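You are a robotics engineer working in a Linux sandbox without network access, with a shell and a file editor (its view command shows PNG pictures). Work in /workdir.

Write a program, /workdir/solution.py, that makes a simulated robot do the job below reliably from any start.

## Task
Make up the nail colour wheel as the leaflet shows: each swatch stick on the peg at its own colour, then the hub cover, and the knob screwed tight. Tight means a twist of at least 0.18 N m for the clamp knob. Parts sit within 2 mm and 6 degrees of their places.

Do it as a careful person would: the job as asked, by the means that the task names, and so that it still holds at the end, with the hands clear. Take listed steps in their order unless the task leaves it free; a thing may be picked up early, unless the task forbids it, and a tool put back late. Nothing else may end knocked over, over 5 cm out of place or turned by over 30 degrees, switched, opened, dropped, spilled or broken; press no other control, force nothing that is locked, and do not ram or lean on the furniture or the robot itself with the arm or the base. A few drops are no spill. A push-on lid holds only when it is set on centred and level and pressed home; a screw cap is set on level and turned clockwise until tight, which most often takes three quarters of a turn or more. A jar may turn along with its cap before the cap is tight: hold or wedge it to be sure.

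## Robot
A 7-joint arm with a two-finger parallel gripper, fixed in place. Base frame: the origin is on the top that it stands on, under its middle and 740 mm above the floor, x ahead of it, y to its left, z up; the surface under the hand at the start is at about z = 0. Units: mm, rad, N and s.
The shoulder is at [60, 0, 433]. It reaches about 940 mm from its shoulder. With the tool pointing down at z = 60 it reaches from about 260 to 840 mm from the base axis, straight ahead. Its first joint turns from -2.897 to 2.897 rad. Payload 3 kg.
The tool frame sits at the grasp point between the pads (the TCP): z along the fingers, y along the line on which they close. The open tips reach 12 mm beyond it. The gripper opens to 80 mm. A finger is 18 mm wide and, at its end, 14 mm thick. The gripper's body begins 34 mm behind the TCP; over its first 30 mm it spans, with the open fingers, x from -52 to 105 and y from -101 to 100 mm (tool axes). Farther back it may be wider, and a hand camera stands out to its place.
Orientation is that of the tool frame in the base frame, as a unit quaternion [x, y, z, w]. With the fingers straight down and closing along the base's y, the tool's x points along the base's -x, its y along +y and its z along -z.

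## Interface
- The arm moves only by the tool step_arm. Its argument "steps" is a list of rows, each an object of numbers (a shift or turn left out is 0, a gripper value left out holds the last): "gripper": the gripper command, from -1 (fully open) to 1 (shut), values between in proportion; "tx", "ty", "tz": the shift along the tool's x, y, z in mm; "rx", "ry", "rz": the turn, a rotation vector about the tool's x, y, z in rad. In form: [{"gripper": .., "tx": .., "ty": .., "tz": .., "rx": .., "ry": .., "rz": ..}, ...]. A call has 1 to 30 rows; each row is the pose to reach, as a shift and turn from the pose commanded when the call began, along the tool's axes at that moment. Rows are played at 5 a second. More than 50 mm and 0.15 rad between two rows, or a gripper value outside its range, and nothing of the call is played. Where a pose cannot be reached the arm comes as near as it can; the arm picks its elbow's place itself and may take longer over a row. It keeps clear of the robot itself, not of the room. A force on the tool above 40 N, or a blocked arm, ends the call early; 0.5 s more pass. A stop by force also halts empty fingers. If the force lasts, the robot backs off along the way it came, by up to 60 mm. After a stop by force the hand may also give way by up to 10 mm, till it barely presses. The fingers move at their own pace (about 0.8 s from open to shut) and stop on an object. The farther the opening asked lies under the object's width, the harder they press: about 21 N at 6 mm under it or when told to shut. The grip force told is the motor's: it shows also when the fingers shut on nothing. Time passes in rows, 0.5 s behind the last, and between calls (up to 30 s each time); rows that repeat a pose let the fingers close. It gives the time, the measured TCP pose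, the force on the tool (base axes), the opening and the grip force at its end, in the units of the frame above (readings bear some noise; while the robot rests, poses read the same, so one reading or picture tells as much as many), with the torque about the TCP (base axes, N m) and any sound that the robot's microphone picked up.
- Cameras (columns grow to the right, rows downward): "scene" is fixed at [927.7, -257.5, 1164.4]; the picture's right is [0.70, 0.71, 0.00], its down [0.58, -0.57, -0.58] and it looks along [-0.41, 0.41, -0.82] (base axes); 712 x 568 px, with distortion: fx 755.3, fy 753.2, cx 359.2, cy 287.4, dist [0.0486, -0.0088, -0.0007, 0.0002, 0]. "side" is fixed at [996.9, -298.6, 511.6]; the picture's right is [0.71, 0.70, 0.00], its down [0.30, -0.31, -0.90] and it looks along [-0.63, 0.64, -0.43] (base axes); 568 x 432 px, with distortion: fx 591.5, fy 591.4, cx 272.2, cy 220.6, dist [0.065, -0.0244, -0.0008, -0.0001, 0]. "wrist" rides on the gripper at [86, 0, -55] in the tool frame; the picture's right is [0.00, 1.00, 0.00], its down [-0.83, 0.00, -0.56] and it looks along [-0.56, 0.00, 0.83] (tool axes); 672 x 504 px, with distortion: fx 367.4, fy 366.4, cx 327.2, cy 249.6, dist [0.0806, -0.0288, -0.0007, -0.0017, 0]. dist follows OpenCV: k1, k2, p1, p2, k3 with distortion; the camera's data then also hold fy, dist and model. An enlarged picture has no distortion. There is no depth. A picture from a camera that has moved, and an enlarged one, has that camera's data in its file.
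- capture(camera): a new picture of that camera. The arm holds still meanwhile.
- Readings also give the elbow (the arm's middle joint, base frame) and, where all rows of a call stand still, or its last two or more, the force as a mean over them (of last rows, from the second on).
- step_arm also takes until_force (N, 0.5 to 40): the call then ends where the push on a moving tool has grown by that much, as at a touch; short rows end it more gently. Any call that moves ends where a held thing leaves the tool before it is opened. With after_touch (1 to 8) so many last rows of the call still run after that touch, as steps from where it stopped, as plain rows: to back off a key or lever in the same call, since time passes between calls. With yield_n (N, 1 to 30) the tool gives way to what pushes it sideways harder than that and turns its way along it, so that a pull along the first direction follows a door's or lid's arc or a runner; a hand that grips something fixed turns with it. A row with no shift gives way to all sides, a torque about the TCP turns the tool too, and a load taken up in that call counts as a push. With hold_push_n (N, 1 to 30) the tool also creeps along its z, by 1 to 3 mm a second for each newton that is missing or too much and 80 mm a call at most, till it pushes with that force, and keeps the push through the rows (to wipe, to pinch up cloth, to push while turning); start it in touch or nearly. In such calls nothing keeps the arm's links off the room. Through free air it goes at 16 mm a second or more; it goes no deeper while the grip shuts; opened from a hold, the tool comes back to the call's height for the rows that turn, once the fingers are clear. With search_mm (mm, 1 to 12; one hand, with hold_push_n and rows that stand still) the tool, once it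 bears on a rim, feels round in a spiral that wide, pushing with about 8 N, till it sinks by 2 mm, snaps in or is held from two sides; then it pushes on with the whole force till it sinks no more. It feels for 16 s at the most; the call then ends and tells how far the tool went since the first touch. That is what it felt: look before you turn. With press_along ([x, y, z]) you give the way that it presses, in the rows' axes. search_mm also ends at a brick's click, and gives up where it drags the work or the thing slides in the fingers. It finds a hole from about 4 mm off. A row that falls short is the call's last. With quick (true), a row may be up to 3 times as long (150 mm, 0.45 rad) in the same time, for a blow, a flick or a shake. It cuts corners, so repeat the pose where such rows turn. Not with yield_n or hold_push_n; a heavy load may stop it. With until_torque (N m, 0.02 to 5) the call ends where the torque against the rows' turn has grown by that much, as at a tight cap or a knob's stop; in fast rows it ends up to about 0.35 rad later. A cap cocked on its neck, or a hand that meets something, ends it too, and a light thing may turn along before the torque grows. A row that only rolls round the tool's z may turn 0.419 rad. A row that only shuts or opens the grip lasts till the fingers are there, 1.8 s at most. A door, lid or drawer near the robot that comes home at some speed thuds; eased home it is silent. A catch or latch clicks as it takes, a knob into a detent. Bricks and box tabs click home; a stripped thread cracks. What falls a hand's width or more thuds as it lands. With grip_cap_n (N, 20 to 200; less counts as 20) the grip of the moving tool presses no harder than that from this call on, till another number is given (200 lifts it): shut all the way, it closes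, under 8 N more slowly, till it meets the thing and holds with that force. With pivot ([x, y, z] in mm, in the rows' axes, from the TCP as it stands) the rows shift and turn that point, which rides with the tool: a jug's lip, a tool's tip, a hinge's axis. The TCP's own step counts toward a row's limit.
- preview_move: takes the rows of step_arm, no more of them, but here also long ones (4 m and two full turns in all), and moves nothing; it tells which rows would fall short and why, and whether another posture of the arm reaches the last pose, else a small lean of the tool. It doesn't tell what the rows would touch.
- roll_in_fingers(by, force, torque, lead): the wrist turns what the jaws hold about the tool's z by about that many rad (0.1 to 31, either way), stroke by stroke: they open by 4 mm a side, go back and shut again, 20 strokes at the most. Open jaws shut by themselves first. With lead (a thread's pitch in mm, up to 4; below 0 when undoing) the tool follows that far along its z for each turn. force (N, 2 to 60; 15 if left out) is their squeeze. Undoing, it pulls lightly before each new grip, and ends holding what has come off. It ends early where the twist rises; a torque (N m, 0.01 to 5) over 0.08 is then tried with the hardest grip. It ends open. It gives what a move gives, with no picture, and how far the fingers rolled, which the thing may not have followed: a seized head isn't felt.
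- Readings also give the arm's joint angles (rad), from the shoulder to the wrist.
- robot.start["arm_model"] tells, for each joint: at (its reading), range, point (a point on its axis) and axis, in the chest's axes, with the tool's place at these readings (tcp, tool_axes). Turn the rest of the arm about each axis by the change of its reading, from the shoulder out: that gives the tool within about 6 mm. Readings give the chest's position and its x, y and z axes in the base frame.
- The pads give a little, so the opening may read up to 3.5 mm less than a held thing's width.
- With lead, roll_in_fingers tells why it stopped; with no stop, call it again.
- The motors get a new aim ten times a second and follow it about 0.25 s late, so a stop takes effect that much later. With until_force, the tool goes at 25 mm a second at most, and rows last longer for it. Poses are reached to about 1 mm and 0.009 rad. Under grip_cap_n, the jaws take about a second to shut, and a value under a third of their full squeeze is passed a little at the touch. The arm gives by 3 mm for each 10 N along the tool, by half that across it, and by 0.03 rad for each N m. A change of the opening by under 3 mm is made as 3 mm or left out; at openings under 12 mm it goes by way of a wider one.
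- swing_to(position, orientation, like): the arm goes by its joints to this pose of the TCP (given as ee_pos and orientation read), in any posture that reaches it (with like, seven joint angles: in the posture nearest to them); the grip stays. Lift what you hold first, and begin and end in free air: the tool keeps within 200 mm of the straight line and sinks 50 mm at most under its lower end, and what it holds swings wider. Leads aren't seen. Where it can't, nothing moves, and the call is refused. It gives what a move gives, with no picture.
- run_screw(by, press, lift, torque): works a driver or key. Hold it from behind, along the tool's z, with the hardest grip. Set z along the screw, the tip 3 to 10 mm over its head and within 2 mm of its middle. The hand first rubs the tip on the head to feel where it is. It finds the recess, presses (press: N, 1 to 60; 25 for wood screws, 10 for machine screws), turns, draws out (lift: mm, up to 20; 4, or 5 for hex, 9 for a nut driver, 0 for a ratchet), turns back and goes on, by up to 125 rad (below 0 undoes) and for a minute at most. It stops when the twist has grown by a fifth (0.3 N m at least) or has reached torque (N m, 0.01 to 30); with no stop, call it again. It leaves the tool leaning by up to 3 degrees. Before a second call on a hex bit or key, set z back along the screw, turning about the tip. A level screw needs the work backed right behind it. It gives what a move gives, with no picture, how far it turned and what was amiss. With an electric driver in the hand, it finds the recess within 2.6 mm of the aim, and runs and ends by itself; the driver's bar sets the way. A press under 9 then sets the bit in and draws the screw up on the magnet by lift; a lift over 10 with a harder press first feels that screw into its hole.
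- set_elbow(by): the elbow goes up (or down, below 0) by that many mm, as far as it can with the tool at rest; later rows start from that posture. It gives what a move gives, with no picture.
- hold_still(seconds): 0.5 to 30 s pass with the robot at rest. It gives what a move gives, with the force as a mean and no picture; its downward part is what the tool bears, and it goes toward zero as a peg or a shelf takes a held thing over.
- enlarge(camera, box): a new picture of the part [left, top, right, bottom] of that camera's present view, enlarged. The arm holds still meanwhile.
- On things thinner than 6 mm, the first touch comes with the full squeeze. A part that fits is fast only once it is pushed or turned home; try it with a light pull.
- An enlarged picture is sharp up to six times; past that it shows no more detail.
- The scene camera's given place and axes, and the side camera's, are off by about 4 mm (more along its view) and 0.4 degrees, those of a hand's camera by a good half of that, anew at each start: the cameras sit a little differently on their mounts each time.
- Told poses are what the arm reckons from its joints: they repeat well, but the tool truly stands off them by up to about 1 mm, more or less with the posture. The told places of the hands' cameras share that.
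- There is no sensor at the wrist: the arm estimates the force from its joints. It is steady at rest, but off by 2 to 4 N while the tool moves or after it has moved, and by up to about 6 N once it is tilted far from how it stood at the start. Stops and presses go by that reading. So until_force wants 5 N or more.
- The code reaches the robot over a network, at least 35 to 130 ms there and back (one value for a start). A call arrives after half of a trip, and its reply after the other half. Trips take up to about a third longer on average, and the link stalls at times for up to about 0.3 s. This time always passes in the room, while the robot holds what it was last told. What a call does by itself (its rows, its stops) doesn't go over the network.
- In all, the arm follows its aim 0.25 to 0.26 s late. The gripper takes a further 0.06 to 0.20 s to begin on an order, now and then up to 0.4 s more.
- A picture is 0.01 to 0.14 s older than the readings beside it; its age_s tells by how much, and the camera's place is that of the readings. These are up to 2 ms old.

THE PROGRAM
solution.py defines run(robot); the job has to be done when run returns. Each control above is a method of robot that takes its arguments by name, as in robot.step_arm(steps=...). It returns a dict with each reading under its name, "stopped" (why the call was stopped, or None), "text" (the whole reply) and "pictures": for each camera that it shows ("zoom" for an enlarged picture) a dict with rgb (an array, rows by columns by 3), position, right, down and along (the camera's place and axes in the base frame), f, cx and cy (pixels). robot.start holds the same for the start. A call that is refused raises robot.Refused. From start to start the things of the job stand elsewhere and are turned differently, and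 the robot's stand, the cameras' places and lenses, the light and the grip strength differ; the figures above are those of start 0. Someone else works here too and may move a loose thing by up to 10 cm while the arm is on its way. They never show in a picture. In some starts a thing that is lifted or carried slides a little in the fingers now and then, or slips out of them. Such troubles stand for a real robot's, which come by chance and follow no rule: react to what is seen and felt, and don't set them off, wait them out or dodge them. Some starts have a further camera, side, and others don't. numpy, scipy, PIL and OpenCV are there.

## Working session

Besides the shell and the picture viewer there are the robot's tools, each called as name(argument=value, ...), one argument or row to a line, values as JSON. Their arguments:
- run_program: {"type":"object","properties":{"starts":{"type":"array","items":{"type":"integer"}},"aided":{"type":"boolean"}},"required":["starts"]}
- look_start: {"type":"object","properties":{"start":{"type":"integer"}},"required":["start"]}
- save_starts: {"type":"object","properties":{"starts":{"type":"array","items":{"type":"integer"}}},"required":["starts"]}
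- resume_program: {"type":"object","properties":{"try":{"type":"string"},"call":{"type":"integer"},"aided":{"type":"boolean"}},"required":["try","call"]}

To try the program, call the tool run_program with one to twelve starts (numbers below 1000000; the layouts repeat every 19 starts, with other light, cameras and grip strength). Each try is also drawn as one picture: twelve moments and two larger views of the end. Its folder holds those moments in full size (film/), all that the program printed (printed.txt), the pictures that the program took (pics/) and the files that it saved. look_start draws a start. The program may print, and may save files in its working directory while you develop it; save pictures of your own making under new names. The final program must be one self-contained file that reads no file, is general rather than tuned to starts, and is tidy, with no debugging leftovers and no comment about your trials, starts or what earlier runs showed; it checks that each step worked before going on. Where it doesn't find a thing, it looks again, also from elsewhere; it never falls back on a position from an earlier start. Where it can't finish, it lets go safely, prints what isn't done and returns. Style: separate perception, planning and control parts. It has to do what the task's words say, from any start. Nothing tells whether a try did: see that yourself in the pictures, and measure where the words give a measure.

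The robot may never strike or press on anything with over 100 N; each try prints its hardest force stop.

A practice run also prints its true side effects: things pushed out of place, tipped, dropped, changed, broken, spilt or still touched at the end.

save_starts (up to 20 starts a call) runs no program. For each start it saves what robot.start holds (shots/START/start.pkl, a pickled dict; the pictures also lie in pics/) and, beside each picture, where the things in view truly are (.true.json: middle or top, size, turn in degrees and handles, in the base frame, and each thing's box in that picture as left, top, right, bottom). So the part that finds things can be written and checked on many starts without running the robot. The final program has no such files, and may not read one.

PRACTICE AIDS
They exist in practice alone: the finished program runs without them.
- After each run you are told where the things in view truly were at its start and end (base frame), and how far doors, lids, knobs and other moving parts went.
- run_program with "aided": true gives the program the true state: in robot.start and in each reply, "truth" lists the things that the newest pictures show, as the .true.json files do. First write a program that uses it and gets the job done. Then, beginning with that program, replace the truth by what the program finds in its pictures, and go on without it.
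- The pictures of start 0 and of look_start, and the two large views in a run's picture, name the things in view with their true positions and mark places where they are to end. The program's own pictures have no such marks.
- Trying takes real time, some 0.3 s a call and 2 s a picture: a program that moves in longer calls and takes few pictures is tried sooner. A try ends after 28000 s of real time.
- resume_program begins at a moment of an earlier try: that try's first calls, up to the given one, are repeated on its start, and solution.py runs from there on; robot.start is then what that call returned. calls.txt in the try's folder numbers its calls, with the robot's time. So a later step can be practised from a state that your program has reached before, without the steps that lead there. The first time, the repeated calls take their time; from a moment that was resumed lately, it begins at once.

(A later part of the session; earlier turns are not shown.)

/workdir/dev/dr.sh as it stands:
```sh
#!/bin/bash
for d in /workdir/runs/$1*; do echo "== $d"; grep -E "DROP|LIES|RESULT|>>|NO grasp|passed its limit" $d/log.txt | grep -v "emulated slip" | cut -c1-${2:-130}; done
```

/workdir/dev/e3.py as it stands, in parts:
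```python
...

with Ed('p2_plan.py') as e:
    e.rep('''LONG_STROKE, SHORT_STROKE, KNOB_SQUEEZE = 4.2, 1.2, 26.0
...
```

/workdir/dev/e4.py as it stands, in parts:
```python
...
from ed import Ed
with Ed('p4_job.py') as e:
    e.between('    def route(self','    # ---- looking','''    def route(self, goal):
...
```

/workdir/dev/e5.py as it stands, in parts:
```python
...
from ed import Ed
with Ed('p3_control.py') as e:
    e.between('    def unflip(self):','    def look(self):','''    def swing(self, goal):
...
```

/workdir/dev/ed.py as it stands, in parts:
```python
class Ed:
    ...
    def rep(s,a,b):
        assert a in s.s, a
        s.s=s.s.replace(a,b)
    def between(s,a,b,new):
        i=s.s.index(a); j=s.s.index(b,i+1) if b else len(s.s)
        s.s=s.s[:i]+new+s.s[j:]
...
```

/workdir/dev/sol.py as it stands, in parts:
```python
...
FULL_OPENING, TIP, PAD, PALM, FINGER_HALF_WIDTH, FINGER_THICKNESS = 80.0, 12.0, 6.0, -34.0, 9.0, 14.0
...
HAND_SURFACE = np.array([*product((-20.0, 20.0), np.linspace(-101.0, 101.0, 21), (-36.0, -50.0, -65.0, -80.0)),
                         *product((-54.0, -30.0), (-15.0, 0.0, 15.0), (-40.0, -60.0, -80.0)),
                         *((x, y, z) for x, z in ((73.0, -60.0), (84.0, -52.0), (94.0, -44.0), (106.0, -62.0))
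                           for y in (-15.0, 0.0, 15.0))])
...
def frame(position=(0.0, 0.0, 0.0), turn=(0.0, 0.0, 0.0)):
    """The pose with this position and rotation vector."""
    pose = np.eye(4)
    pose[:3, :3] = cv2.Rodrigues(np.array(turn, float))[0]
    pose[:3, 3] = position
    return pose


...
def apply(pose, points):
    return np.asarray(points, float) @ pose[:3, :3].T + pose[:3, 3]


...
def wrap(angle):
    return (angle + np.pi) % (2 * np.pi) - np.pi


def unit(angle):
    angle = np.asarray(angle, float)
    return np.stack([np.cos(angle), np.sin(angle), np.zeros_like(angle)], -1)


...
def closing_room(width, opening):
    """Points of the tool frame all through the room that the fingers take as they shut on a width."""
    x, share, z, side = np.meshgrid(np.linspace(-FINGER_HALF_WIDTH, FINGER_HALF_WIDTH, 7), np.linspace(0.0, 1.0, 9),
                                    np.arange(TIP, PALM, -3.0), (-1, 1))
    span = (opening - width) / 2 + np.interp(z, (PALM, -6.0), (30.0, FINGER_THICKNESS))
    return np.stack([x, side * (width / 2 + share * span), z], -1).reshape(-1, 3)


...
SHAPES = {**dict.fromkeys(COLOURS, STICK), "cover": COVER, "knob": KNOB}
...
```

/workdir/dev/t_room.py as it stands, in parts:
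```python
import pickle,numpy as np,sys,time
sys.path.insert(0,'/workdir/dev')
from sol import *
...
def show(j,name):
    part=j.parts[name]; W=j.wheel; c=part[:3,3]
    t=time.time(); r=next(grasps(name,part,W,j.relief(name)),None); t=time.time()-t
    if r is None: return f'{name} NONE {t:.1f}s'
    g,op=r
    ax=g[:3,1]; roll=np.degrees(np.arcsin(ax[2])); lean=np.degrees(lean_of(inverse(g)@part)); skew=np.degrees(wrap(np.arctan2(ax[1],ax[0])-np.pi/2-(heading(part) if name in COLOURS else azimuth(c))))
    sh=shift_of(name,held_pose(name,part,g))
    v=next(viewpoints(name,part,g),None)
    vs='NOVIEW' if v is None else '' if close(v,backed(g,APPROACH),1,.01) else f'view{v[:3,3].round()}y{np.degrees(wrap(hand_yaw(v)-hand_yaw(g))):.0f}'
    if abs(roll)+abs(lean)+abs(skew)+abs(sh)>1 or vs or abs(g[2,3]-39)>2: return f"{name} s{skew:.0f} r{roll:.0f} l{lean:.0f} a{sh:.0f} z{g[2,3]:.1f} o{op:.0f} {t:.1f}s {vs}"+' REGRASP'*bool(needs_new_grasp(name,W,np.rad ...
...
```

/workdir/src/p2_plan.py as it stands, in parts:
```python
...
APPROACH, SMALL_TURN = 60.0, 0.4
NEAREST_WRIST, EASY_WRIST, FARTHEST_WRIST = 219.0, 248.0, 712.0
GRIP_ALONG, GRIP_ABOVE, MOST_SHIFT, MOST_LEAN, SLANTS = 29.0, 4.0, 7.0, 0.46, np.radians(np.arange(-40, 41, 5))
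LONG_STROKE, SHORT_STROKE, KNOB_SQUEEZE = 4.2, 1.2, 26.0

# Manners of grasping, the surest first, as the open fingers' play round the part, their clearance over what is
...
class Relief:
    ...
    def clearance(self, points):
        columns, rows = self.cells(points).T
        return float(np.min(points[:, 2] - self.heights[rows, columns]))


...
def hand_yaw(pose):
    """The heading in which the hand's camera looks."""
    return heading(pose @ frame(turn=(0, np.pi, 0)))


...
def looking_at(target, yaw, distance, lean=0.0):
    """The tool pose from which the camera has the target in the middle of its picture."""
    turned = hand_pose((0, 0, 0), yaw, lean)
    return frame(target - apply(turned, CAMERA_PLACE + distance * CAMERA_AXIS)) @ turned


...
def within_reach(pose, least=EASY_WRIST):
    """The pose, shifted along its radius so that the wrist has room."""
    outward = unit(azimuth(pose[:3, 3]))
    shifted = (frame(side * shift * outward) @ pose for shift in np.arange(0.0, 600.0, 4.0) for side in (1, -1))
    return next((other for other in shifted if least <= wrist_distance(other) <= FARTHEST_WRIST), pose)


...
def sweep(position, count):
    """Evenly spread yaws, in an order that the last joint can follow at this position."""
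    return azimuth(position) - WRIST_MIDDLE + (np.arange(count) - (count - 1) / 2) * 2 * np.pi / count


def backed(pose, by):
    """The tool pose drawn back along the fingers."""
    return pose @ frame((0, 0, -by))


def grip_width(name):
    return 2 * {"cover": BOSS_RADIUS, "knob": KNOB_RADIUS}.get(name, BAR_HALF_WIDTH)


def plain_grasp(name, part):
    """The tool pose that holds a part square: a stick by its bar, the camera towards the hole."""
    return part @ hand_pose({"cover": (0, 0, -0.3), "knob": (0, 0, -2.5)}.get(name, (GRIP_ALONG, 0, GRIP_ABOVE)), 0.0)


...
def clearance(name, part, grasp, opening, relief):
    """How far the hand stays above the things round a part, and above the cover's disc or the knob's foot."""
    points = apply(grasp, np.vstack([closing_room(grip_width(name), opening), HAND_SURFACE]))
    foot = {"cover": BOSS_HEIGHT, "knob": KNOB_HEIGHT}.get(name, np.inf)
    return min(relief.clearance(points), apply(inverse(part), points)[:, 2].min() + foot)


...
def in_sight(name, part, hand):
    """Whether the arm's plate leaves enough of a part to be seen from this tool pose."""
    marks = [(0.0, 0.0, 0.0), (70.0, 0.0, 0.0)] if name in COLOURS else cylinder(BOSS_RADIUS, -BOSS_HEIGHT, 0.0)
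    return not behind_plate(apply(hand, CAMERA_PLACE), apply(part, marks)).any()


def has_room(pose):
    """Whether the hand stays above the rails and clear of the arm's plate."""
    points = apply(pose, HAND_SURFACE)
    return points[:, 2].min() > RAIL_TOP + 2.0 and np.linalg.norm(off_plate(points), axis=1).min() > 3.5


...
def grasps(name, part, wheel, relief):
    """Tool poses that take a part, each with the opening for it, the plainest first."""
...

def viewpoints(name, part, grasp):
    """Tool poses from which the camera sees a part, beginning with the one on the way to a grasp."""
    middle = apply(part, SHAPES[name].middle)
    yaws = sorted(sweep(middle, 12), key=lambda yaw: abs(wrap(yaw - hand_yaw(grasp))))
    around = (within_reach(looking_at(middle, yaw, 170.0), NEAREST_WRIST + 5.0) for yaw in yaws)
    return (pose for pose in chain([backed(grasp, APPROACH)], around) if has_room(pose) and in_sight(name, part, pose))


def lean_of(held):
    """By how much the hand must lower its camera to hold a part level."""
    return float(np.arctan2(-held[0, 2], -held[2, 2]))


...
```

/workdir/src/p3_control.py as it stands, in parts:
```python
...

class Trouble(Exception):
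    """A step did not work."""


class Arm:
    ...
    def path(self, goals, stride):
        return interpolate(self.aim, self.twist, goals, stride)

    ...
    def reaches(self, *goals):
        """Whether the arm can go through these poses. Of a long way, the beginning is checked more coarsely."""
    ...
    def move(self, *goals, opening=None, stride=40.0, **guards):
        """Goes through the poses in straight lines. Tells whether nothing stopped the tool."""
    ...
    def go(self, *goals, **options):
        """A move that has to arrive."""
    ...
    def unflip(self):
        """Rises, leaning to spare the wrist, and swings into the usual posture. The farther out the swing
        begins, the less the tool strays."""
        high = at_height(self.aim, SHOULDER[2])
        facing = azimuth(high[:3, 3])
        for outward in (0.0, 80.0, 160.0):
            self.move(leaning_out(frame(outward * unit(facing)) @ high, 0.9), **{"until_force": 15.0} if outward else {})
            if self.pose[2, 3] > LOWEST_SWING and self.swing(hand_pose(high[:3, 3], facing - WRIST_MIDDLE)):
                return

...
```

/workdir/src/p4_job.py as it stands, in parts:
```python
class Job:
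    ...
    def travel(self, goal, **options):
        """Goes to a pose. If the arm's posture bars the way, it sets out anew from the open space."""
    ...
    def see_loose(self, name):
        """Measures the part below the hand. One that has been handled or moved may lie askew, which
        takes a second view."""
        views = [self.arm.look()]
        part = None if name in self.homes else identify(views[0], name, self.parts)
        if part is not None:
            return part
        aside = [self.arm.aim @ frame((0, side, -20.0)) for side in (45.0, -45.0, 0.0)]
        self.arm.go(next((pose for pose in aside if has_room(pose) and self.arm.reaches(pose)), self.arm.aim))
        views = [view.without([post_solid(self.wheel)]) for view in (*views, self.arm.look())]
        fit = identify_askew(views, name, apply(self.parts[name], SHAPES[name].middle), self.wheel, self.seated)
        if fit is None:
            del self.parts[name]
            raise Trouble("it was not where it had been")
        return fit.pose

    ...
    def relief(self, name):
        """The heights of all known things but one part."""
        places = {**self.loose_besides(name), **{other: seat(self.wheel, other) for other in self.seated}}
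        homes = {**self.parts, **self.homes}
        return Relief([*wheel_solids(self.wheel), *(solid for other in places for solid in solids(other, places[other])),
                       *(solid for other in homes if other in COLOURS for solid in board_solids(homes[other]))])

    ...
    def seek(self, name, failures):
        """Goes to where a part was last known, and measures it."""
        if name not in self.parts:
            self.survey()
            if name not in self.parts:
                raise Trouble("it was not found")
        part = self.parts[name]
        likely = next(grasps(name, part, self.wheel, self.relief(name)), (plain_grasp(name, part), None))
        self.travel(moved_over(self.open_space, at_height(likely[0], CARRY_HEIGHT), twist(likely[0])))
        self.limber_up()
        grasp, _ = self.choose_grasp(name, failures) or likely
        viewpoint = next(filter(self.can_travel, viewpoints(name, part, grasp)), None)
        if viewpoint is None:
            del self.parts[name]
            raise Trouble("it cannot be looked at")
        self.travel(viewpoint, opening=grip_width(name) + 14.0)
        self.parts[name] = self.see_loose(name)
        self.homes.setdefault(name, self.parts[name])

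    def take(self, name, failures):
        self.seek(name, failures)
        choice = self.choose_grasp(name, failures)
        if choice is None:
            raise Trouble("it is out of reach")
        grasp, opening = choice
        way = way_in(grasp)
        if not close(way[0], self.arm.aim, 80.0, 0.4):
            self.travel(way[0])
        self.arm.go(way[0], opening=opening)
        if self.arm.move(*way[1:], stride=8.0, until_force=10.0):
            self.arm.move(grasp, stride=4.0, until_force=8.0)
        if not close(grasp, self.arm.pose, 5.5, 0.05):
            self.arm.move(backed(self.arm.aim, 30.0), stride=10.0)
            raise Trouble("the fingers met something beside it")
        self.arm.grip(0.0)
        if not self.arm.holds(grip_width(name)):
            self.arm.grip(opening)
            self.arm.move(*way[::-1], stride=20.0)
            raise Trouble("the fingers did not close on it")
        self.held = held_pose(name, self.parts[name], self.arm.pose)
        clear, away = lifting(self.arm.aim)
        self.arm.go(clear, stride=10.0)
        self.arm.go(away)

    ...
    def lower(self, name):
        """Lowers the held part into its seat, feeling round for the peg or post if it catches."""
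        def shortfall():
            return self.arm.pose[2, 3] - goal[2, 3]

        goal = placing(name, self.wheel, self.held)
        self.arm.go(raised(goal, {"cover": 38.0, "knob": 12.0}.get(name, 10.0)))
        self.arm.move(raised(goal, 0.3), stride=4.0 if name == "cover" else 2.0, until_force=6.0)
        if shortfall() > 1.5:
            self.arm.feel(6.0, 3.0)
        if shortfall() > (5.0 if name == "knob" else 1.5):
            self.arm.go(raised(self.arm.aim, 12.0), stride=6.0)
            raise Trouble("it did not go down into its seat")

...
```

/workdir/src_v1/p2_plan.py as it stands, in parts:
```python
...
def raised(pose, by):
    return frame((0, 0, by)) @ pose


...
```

```bash
cd /workdir; dev/dr.sh 040
```

```text
== /workdir/runs/040_start10
DROP red 55 [488. 266. 100.] from wheel 3
LIES red [([511.0, 298.0, 29.0], 16.0, 34)]
>> 82 red: the arm did not get there: stopped in row 3: the held thing left the tool; the commanded pose is now the measured one
LIES red [([506.0, 221.0, 11.0], 24.0, 178)]
  NO grasp red
>> 94 red: it is out of reach
  NO grasp red
LIES red [([506.0, 221.0, 11.0], 24.0, 178)]
  NO grasp red
>> 103 red: it is out of reach
  NO grasp red
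LIES red [([506.0, 221.0, 11.0], 24.0, 178)]
  NO grasp red
>> 112 red: it is out of reach
RESULT red False
DROP orange 131 [545. 254. 100.] from wheel 60
LIES orange [([589.0, 246.0, 13.0], -10.0, 162)]
>> 141 orange: it was not where it had been
>> 154 orange: it was not found
LIES orange [([589.0, 246.0, 13.0], -10.0, 162)]
>> 192 orange: the wheel was not seen where it had been
LIES orange [([697.0, 212.0, 33.0], 13.0, 176)]
>> 230 orange: it does not sit right
RESULT orange False
DROP yellow 252 [488. 266. 100.] from wheel 25
LIES yellow [([492.0, 270.0, 29.0], 51.0, 54)]
>> 262 yellow: it was not where it had been
  NO grasp yellow
LIES yellow [([492.0, 270.0, 29.0], 51.0, 54)]
>> 288 yellow: it was not where it had been
>> 301 yellow: it was not found
LIES yellow [([492.0, 270.0, 29.0], 51.0, 54)]
>> 328 yellow: it was not where it had been
RESULT yellow False
DROP green 349 [488. 266. 100.] from wheel 25
LIES green [([492.0, 270.0, 29.0], 51.0, 54)]
>> 369 green: it has to be laid down and taken at another slant
LIES green [([275.0, 314.0, 34.0], 177.0, 0)]
>> 406 green: it did not go down into its seat
>> 414 green: it did not go down into its seat
LIES green [([273.0, 314.0, 34.0], 178.0, 0)]
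RESULT green True
DROP teal 474 [495. 218. 100.] from wheel 38
LIES teal [([480.0, 235.0, 26.0], -123.0, 154)]
>> 484 teal: it was not where it had been
>> 500 teal: it was not found
>> 511 teal: it was not found
LIES teal [([480.0, 235.0, 26.0], -123.0, 154)]
>> 538 teal: it was not where it had been
RESULT teal False
DROP blue 560 [488. 267.  99.] from wheel 27
LIES blue [([492.0, 267.0, 31.0], 52.0, 45)]
  NO grasp blue
>> 574 blue: it is out of reach
  NO grasp blue
LIES blue [([497.0, 301.0, 11.0], 13.0, 0)]
  NO grasp blue
>> 585 blue: it is out of reach
  NO grasp blue
LIES blue [([497.0, 301.0, 11.0], 13.0, 0)]
  NO grasp blue
>> 594 blue: it is out of reach
  NO grasp blue
LIES blue [([497.0, 301.0, 11.0], 13.0, 0)]
  NO grasp blue
>> 603 blue: it is out of reach
RESULT blue False
DROP purple 623 [454. 233. 100.] from wheel 59
LIES purple [([483.0, 234.0, 24.0], -118.0, 166)]
>> 633 purple: it was not where it had been
LIES purple [([381.0, 241.0, 3.0], -167.0, 178)]
>> 667 purple: it has to be laid down and taken at another slant
LIES purple [([273.0, 313.0, 33.0], 178.0, 178)]
>> 698 purple: it did not go down into its seat
LIES purple [([269.0, 313.0, 32.0], 174.0, 180)]
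>> 733 purple: it did not go down into its seat
RESULT purple False
DROP pink 759 [575. 204. 101.] from wheel 81
LIES pink [([576.0, 240.0, 22.0], -11.0, 180)]
  NO grasp pink
>> 769 pink: it is out of reach
  NO grasp pink
LIES pink [([530.0, 204.0, 11.0], 21.0, 178)]
>> 778 pink: it was not where it had been
LIES pink [([631.0, 135.0, 3.0], -94.0, 178)]
>> 824 pink: the wheel was not seen where it had been
LIES pink [([270.0, 275.0, 32.0], 178.0, 179)]
>> 861 pink: the wheel was not seen where it had been
RESULT pink False
DROP brown 887 [488. 266. 100.] from wheel 25
LIES brown [([499.0, 265.0, 28.0], 36.0, 39)]
>> 897 brown: it was not where it had been
LIES brown [([420.0, 290.0, 19.0], 177.0, 23)]
>> 924 brown: it was not where it had been
LIES brown [([420.0, 290.0, 19.0], 177.0, 23)]
>> 961 brown: it has to be laid down and taken at another slant
LIES brown [([269.0, 314.0, 32.0], 177.0, 180)]
>> 994 brown: the wheel was not seen where it had been
RESULT brown False
DROP black 1025 [489. 308.  76.] from wheel 60
LIES black [([496.0, 301.0, 11.0], 13.0, 0)]
>> 1043 black: the fingers met something beside it
   [1049 2373s step_arm] [443.2, 386.3, 75.3] F=[1.4, 0.0, 0.4] T=[0.12, 0.22, -0.03] w=24.1 row 7: the force on the tool passed i
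>> 1049 black: the arm did not get there: stopped in row 7: the force on the tool passed its limit at 40 N (the readings are from 
   [1060 2400s step_arm] [463.0, 429.1, 94.7] F=[-1.9, -1.2, 0.6] T=[0.14, -0.18, 0.0] w=24.1 row 2: the force on the tool passed 
LIES black [([448.0, 377.0, 3.0], -17.0, 178)]
>> 1060 black: the arm did not get there: stopped in row 2: the force on the tool passed its limit at 41 N (the readings are from 
LIES black [([448.0, 377.0, 3.0], -17.0, 178)]
>> 1081 black: it has to be laid down and taken at another slant
RESULT black False
DROP grey 1111 [521. 310. 100.] from wheel 60
LIES grey [([523.0, 331.0, 24.0], 75.0, 9)]
>> 1128 grey: it has to be laid down and taken at another slant
LIES grey [([268.0, 276.0, 32.0], 178.0, 180)]
>> 1163 grey: it did not go down into its seat
>> 1171 grey: it did not go down into its seat
LIES grey [([268.0, 276.0, 32.0], 178.0, 180)]
RESULT grey True
DROP white 1226 [698. 175.  60.] from wheel 206
LIES white [([693.0, 211.0, 33.0], 19.0, 177)]
RESULT white True
  NO grasp red
  NO grasp red
>> 1276 red: it is out of reach
  NO grasp red
  NO grasp red
>> 1285 red: it is out of reach
  NO grasp red
  NO grasp red
>> 1294 red: it is out of reach
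  NO grasp red
  NO grasp red
>> 1303 red: it is out of reach
  NO grasp red
  NO grasp red
>> 1312 red: it is out of reach
>> 1364 yellow: it has to be laid down and taken at another slant
  NO grasp teal
  NO grasp teal
>> 1415 teal: it is out of reach
  NO grasp teal
  NO grasp teal
>> 1424 teal: it is out of reach
  NO grasp teal
  NO grasp teal
>> 1433 teal: it is out of reach
  NO grasp teal
  NO grasp teal
>> 1442 teal: it is out of reach
  NO grasp teal
  NO grasp teal
>> 1451 teal: it is out of reach
  NO grasp blue
  NO grasp blue
>> 1463 blue: it is out of reach
  NO grasp blue
  NO grasp blue
>> 1472 blue: it is out of reach
  NO grasp blue
  NO grasp blue
>> 1481 blue: it is out of reach
  NO grasp blue
  NO grasp blue
>> 1490 blue: it is out of reach
  NO grasp blue
  NO grasp blue
>> 1499 blue: it is out of reach
>> 1530 purple: it did not go down into its seat
>> 1538 purple: it did not go down into its seat
>> 1573 purple: it did not go down into its seat
>> 1581 purple: it did not go down into its seat
>> 1617 purple: it did not go down into its seat
  NO grasp grey
>> 1727 grey: it is out of reach
  NO grasp grey
  NO grasp grey
>> 1738 grey: it is out of reach
  NO grasp grey
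  NO grasp grey
>> 1747 grey: it is out of reach
  NO grasp grey
  NO grasp grey
>> 1756 grey: it is out of reach
  NO grasp grey
  NO grasp grey
>> 1765 grey: it is out of reach
LIES white [([572.0, 332.0, 16.0], 53.0, 17)]
>> 1775 white: it was not where it had been
>> 1788 white: it was not found
  NO grasp white
LIES white [([268.0, 314.0, 32.0], 175.0, 180)]
>> 1813 white: it was not where it had been
LIES white [([521.0, 352.0, 16.0], 82.0, 17)]
>> 1840 white: it was not where it had been
>> 1853 white: it was not found
RESULT white False
>> 1866 not done: putting on the red stick, putting on the teal stick, putting on the blue stick, putting on the purple stick, put
== /workdir/runs/040_start3
DROP red 51 [219. 239.  60.] from wheel 221
LIES red [([210.0, 241.0, 34.0], 174.0, 0)]
RESULT red True
DROP orange 101 [454. 355. 100.] from wheel 60
LIES orange [([436.0, 330.0, 25.0], 61.0, 163)]
RESULT orange True
DROP yellow 150 [427. 299. 100.] from wheel 7
LIES yellow [([397.0, 273.0, 11.0], 128.0, 178)]
  NO grasp yellow
>> 160 yellow: it is out of reach
  NO grasp yellow
LIES yellow [([397.0, 273.0, 11.0], 128.0, 178)]
  NO grasp yellow
>> 171 yellow: it is out of reach
  NO grasp yellow
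LIES yellow [([397.0, 273.0, 11.0], 128.0, 178)]
  NO grasp yellow
>> 180 yellow: it is out of reach
  NO grasp yellow
LIES yellow [([397.0, 273.0, 11.0], 128.0, 178)]
  NO grasp yellow
>> 189 yellow: it is out of reach
RESULT yellow False
DROP green 210 [427. 299. 100.] from wheel 7
LIES green [([415.0, 309.0, 23.0], 19.0, 175)]
>> 227 green: it has to be laid down and taken at another slant
LIES green [([218.0, 356.0, 32.0], 174.0, 180)]
>> 264 green: it did not go down into its seat
>> 272 green: it did not go down into its seat
LIES green [([218.0, 356.0, 32.0], 174.0, 180)]
>> 312 green: it does not sit right
RESULT green False
DROP teal 333 [485. 270.  52.] from wheel 60
LIES teal [([502.0, 301.0, 22.0], 5.0, 180)]
>> 343 teal: it was not where it had been
>> 356 teal: it was not found
>> 369 teal: it was not found
>> 382 teal: it was not found
RESULT teal False
DROP blue 403 [427. 298. 101.] from wheel 5
LIES blue [([448.0, 297.0, 29.0], -37.0, 120)]
>> 413 blue: it was not where it had been
>> 426 blue: it was not found
>> 439 blue: it was not found
>> 452 blue: it was not found
RESULT blue False
DROP purple 475 [427. 299. 100.] from wheel 6
LIES purple [([448.0, 297.0, 29.0], -37.0, 139)]
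>> 485 purple: it was not where it had been
>> 498 purple: it was not found
LIES purple [([431.0, 334.0, 30.0], 46.0, 32)]
>> 525 purple: it was not where it had been
>> 540 purple: it was not found
RESULT purple False
DROP pink 559 [427. 299. 100.] from wheel 5
LIES pink [([454.0, 294.0, 26.0], -28.0, 170)]
>> 579 pink: it has to be laid down and taken at another slant
LIES pink [([221.0, 352.0, 34.0], 174.0, 0)]
>> 615 pink: it did not go down into its seat
>> 623 pink: it did not go down into its seat
LIES pink [([219.0, 354.0, 34.0], 174.0, 0)]
RESULT pink True
DROP brown 681 [427. 299. 100.] from wheel 6
LIES brown [([395.0, 292.0, 27.0], -143.0, 148)]
>> 700 brown: the fingers did not close on it
LIES brown [([395.0, 292.0, 27.0], -147.0, 146)]
>> 721 brown: the fingers did not close on it
LIES brown [([400.0, 296.0, 28.0], -156.0, 86)]
>> 731 brown: it was not where it had been
>> 743 brown: it was not found
RESULT brown False
DROP black 760 [629. 328.  94.] from wheel 200
LIES black [([637.0, 329.0, 34.0], 6.0, 0)]
>> 788 black: it did not go down into its seat
LIES black [([225.0, 393.0, 34.0], 174.0, 0)]
>> 819 black: it did not go down into its seat
>> 828 black: it did not go down into its seat
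LIES black [([225.0, 392.0, 34.0], 174.0, 0)]
>> 860 black: it did not go down into its seat
RESULT black False
DROP grey 885 [367. 319.  52.] from wheel 60
LIES grey [([334.0, 332.0, 16.0], 163.0, 158)]
>> 895 grey: it was not where it had been
LIES grey [([334.0, 332.0, 16.0], 163.0, 158)]
>> 922 grey: it was not where it had been
LIES grey [([334.0, 332.0, 16.0], 163.0, 158)]
>> 949 grey: it was not where it had been
>> 961 grey: it was not found
RESULT grey False
DROP white 979 [567. 268. 100.] from wheel 148
LIES white [([568.0, 226.0, 16.0], 172.0, 158)]
>> 1003 white: the wheel was not seen where it had been
LIES white [([220.0, 354.0, 34.0], 174.0, 0)]
>> 1034 white: the wheel was not seen where it had been
>> 1047 white: the wheel was not seen where it had been
LIES white [([220.0, 356.0, 34.0], 174.0, 0)]
>> 1088 white: the wheel was not seen where it had been
RESULT white False
>> 1104 sticks: the wheel was not seen where it had been
>> 1108 sticks: the wheel was not seen where it had been
  NO grasp yellow
>> 1119 yellow: it was not where it had been
>> 1133 yellow: it was not found
>> 1146 yellow: it was not found
>> 1157 yellow: it was not found
>> 1170 yellow: it was not found
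>> 1233 teal: it did not go down into its seat
>> 1242 teal: it did not go down into its seat
>> 1275 teal: the wheel was not seen where it had been
>> 1281 teal: the wheel was not seen where it had been
>> 1314 teal: it did not go down into its seat
  NO grasp blue
   [1329 2683s step_arm] [442.4, 297.2, 72.1] F=[-0.9, -0.4, 0.4] T=[0.06, -0.1, 0.13] w=24.2 row 4: the force on the tool passed 
>> 1329 blue: the arm did not get there: stopped in row 4: the force on the tool passed its limit at 87 N (the readings are from a
  NO grasp blue
   [1339 2720s step_arm] [441.8, 298.7, 72.0] F=[0.0, -1.2, 3.0] T=[-0.15, 0.02, 0.05] w=24.5 row 4: the force on the tool passed 
>> 1339 blue: the arm did not get there: stopped in row 4: the force on the tool passed its limit at 94 N (the readings are from a
  NO grasp blue
   [1344 2753s step_arm] [441.7, 297.9, 72.2] F=[0.2, 0.0, -0.3] T=[0.03, 0.02, 0.11] w=24.2 row 4: the force on the tool passed i
>> 1344 blue: the arm did not get there: stopped in row 4: the force on the tool passed its limit at 72 N (the readings are from a
  NO grasp blue
   [1349 2788s step_arm] [441.5, 297.7, 72.2] F=[-0.4, 0.0, -0.6] T=[-0.02, 0.0, -0.01] w=24.2 row 4: the force on the tool passed
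>> 1349 blue: the arm did not get there: stopped in row 4: the force on the tool passed its limit at 104 N (the readings are from 
  NO grasp blue
   [1354 2822s step_arm] [441.2, 298.1, 72.1] F=[1.6, -0.9, 0.8] T=[0.18, 0.2, 0.16] w=24.2 row 4: the force on the tool passed it
>> 1354 blue: the arm did not get there: stopped in row 4: the force on the tool passed its limit at 75 N (the readings are from a
  NO grasp purple
>> 1365 purple: it was not where it had been
  NO grasp purple
>> 1398 purple: it has to be laid down and taken at another slant
>> 1431 purple: it did not go down into its seat
>> 1440 purple: it did not go down into its seat
  NO grasp brown
>> 1489 brown: it was not where it had been
>> 1501 brown: it was not found
>> 1514 brown: it was not found
>> 1527 brown: it was not found
>> 1538 brown: it was not found
>> 1567 black: it did not go down into its seat
>> 1576 black: it did not go down into its seat
>> 1608 black: it did not go down into its seat
>> 1616 black: it did not go down into its seat
>> 1647 black: it did not go down into its seat
>> 1663 grey: it was not where it had been
  NO grasp grey
>> 1690 grey: it was not where it had been
>> 1732 grey: it did not go down into its seat
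>> 1740 grey: it did not go down into its seat
>> 1778 grey: it did not go down into its seat
LIES white [([216.0, 354.0, 34.0], 175.0, 0)]
RESULT white True
>> 1831 not done: putting on the orange stick, putting on the yellow stick, putting on the teal stick, putting on the blue stick, 
```

```bash
cd /workdir && grep -n -m1 -B12 "held thing left" runs/040_start10/log.txt | cut -c1-170 | grep -v "  pv"; sed -n 70,83p runs/040_start10/calls.txt | tr '\n' ';'; grep -c "held thing left" runs/040*/log.txt; echo; ls -d runs/0* | wc -l; for d in runs/0*; do if grep -q "wheel is made up\|not done" $d/printed.txt 2>/dev/null; then echo $d; fi; done | sed 's/.*start//' | sort -n | uniq | tr '\n' ' '; grep -l "left the tool" runs/*/printed.txt runs/*/log.txt 2>/dev/null
```

```text
9-  15 spot_wheel [0.86]
10-  15 fit_empty_wheel [485.4 270.8  -1. ] [ 0.2 -0.1 17.1] q=0.92 div:0.92 hub:1.00 rim:0.85
11-  19 spot_wheel [0.82]
12-  19 fit_empty_wheel [482.6 266.5  -1.2] [ 0.1  0.1 17.1] q=0.91 div:0.90 hub:1.00 rim:0.84
13-  43 identify red [308.6 196.8  35.1] [-1.2  0.5  0.3] [ 0.   0.  -0.3]
14-  pickcol red 0.04 orange +0.18
15-DROP red 55 [488. 266. 100.] from wheel 3
16->> 55 red: the arm did not get there: emulated slip
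17-  grasp red [19.  -0.  -3.1] [ 0. 10.  0.] 20 0.01
18-  69 identify_askew red [475.2 286.5  33.1] [-35.6  -1.6  17.1] q=0.88 end:0.50 hol:1.00 nai:0.96 roo:0.60 sid:0.97
19-LIES red [([511.0, 298.0, 29.0], 16.0, 34)]
20-  grasp red [-5.1 -5.2 -3.8] [-18.  17.  17.] 28 -0.7
21:   [82 144s step_arm] [488.5, 266.0, 102.8] F=[-0.4, 1.7, 0.8] T=[-0.09, 0.06, -0.09] w=0.0 row 3: the held thing left the tool; the commanded pose is now the measured
70 125.8 s preview_move;71 127.2 s step_arm;72 128.2 s set_elbow;73 131.1 s step_arm;74 132.5 s step_arm;75 135.1 s step_arm;76 136.9 s step_arm;77 138.2 s step_arm;78 139.4 s step_arm;79 140.4 s step_arm;80 142.1 s step_arm;81 143.1 s set_elbow;82 144.0 s step_arm;83 145.7 s step_arm;runs/040_start10/log.txt:2
runs/040_start3/log.txt:0

95
0 1 2 3 5 6 9 10 11 12 14 15 16 20 22 23 25 26 27 30 32 34 36 37 38 39 40 43 44 46 47 48 49 50 52 54 58 runs/033_start26/printed.txt
runs/035_start48/printed.txt
runs/040_start10/printed.txt
runs/033_start26/log.txt
runs/035_start48/log.txt
runs/040_start10/log.txt
```

```bash
cd /workdir && cat > dev/e6.py <<'E'
import sys; sys.path.insert(0,'/workdir/dev')
from ed import Ed
with Ed('p2_plan.py') as e:
    e.between('def viewpoints(','def lean_of(','''def viewpoints(name, part, grasp, relief):
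    """Tool poses from which the camera sees a part, beginning with the one on the way to a grasp."""
    middle = apply(part, SHAPES[name].middle)
    yaws = sorted(sweep(middle, 12), key=lambda yaw: abs(wrap(yaw - hand_yaw(grasp))))
    around = (within_reach(looking_at(middle, yaw, 170.0), NEAREST_WRIST + 5.0) for yaw in yaws)
    hand = np.vstack([closing_room(0.0, FULL_OPENING), HAND_SURFACE])
    return (pose for pose in chain([backed(grasp, APPROACH)], around)
            if has_room(pose) and in_sight(name, part, pose) and relief.clearance(apply(pose, hand)) > 20.0)


def second_viewpoints(first):
    sideways = unit(hand_yaw(first) + np.pi / 2)
    return filter(has_room, (frame(side * sideways) @ backed(first, 20.0) for side in (45.0, -45.0, 0.0)))


''')
    e.rep('LONG_STROKE, SHORT_STROKE, KNOB_SQUEEZE = 4.2, 1.2, 26.0\n','LONG_STROKE, SHORT_STROKE, KNOB_SQUEEZE = 4.2, 1.2, 26.0\n')
with Ed('p4_job.py') as e:
    e.rep('''        aside = [self.arm.aim @ frame((0, side, -20.0)) for side in (45.0, -45.0, 0.0)]
        self.arm.go(next((pose for pose in aside if has_room(pose) and self.arm.reaches(pose)), self.arm.aim))
''','''        self.arm.move(next(filter(self.arm.reaches, second_viewpoints(self.arm.aim)), self.arm.aim), **WARILY)
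''')
    e.rep('''        part = self.parts[name]
        likely = next(grasps(name, part, self.wheel, self.relief(name)), (plain_grasp(name, part), None))
''','''        part, relief = self.parts[name], self.relief(name)
        likely = next(grasps(name, part, self.wheel, relief), (plain_grasp(name, part), None))
''')
    e.rep('viewpoints(name, part, grasp)), None)','viewpoints(name, part, grasp, relief)), None)')
    e.rep('''        self.travel(viewpoint, opening=grip_width(name) + 14.0)
''','''        self.travel(viewpoint, opening=grip_width(name) + 14.0, **WARILY if name in self.homes else {})
''')
    e.rep('''            self.travel(way[0])
        self.arm.go(way[0], opening=opening)
        if self.arm.move(*way[1:], stride=8.0, until_force=10.0):
''','''            self.travel(way[0], **WARILY)
        if self.arm.move(*way, opening=opening, stride=8.0, **WARILY):
''')
    e.rep('''        self.arm.go(raised(goal, {"cover": 38.0, "knob": 12.0}.get(name, 10.0)))
''','''        self.arm.go(raised(goal, {"cover": 38.0, "knob": 12.0}.get(name, 10.0)), **WARILY)
''')
with Ed('p3_control.py') as e:
    e.rep('''class Trouble(Exception):''','''WARILY = {"until_force": 12.0}


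class Trouble(Exception):''')
    e.rep('**{"until_force": 15.0} if outward else {})','**WARILY if outward else {})')
E
python3 dev/e6.py; sed -i 's/next(viewpoints(name,part,g),None)/next(viewpoints(name,part,g,j.relief(name)),None)/' dev/t_room.py; dev/mk.sh; python3 dev/t_room.py | grep view; dev/mk.sh dev/x_all.py
```

```text
11 cover s-1 r-0 l-15 a0 z42.3 o38 0.0s view[100. 288. 127.]y-29
14 cover s-1 r-0 l-15 a0 z42.3 o38 0.0s view[119. 284. 127.]y-29
cover s14 r-0 l-20 a0 z42.8 o38 0.0s view[144. 280. 127.]y-74
```

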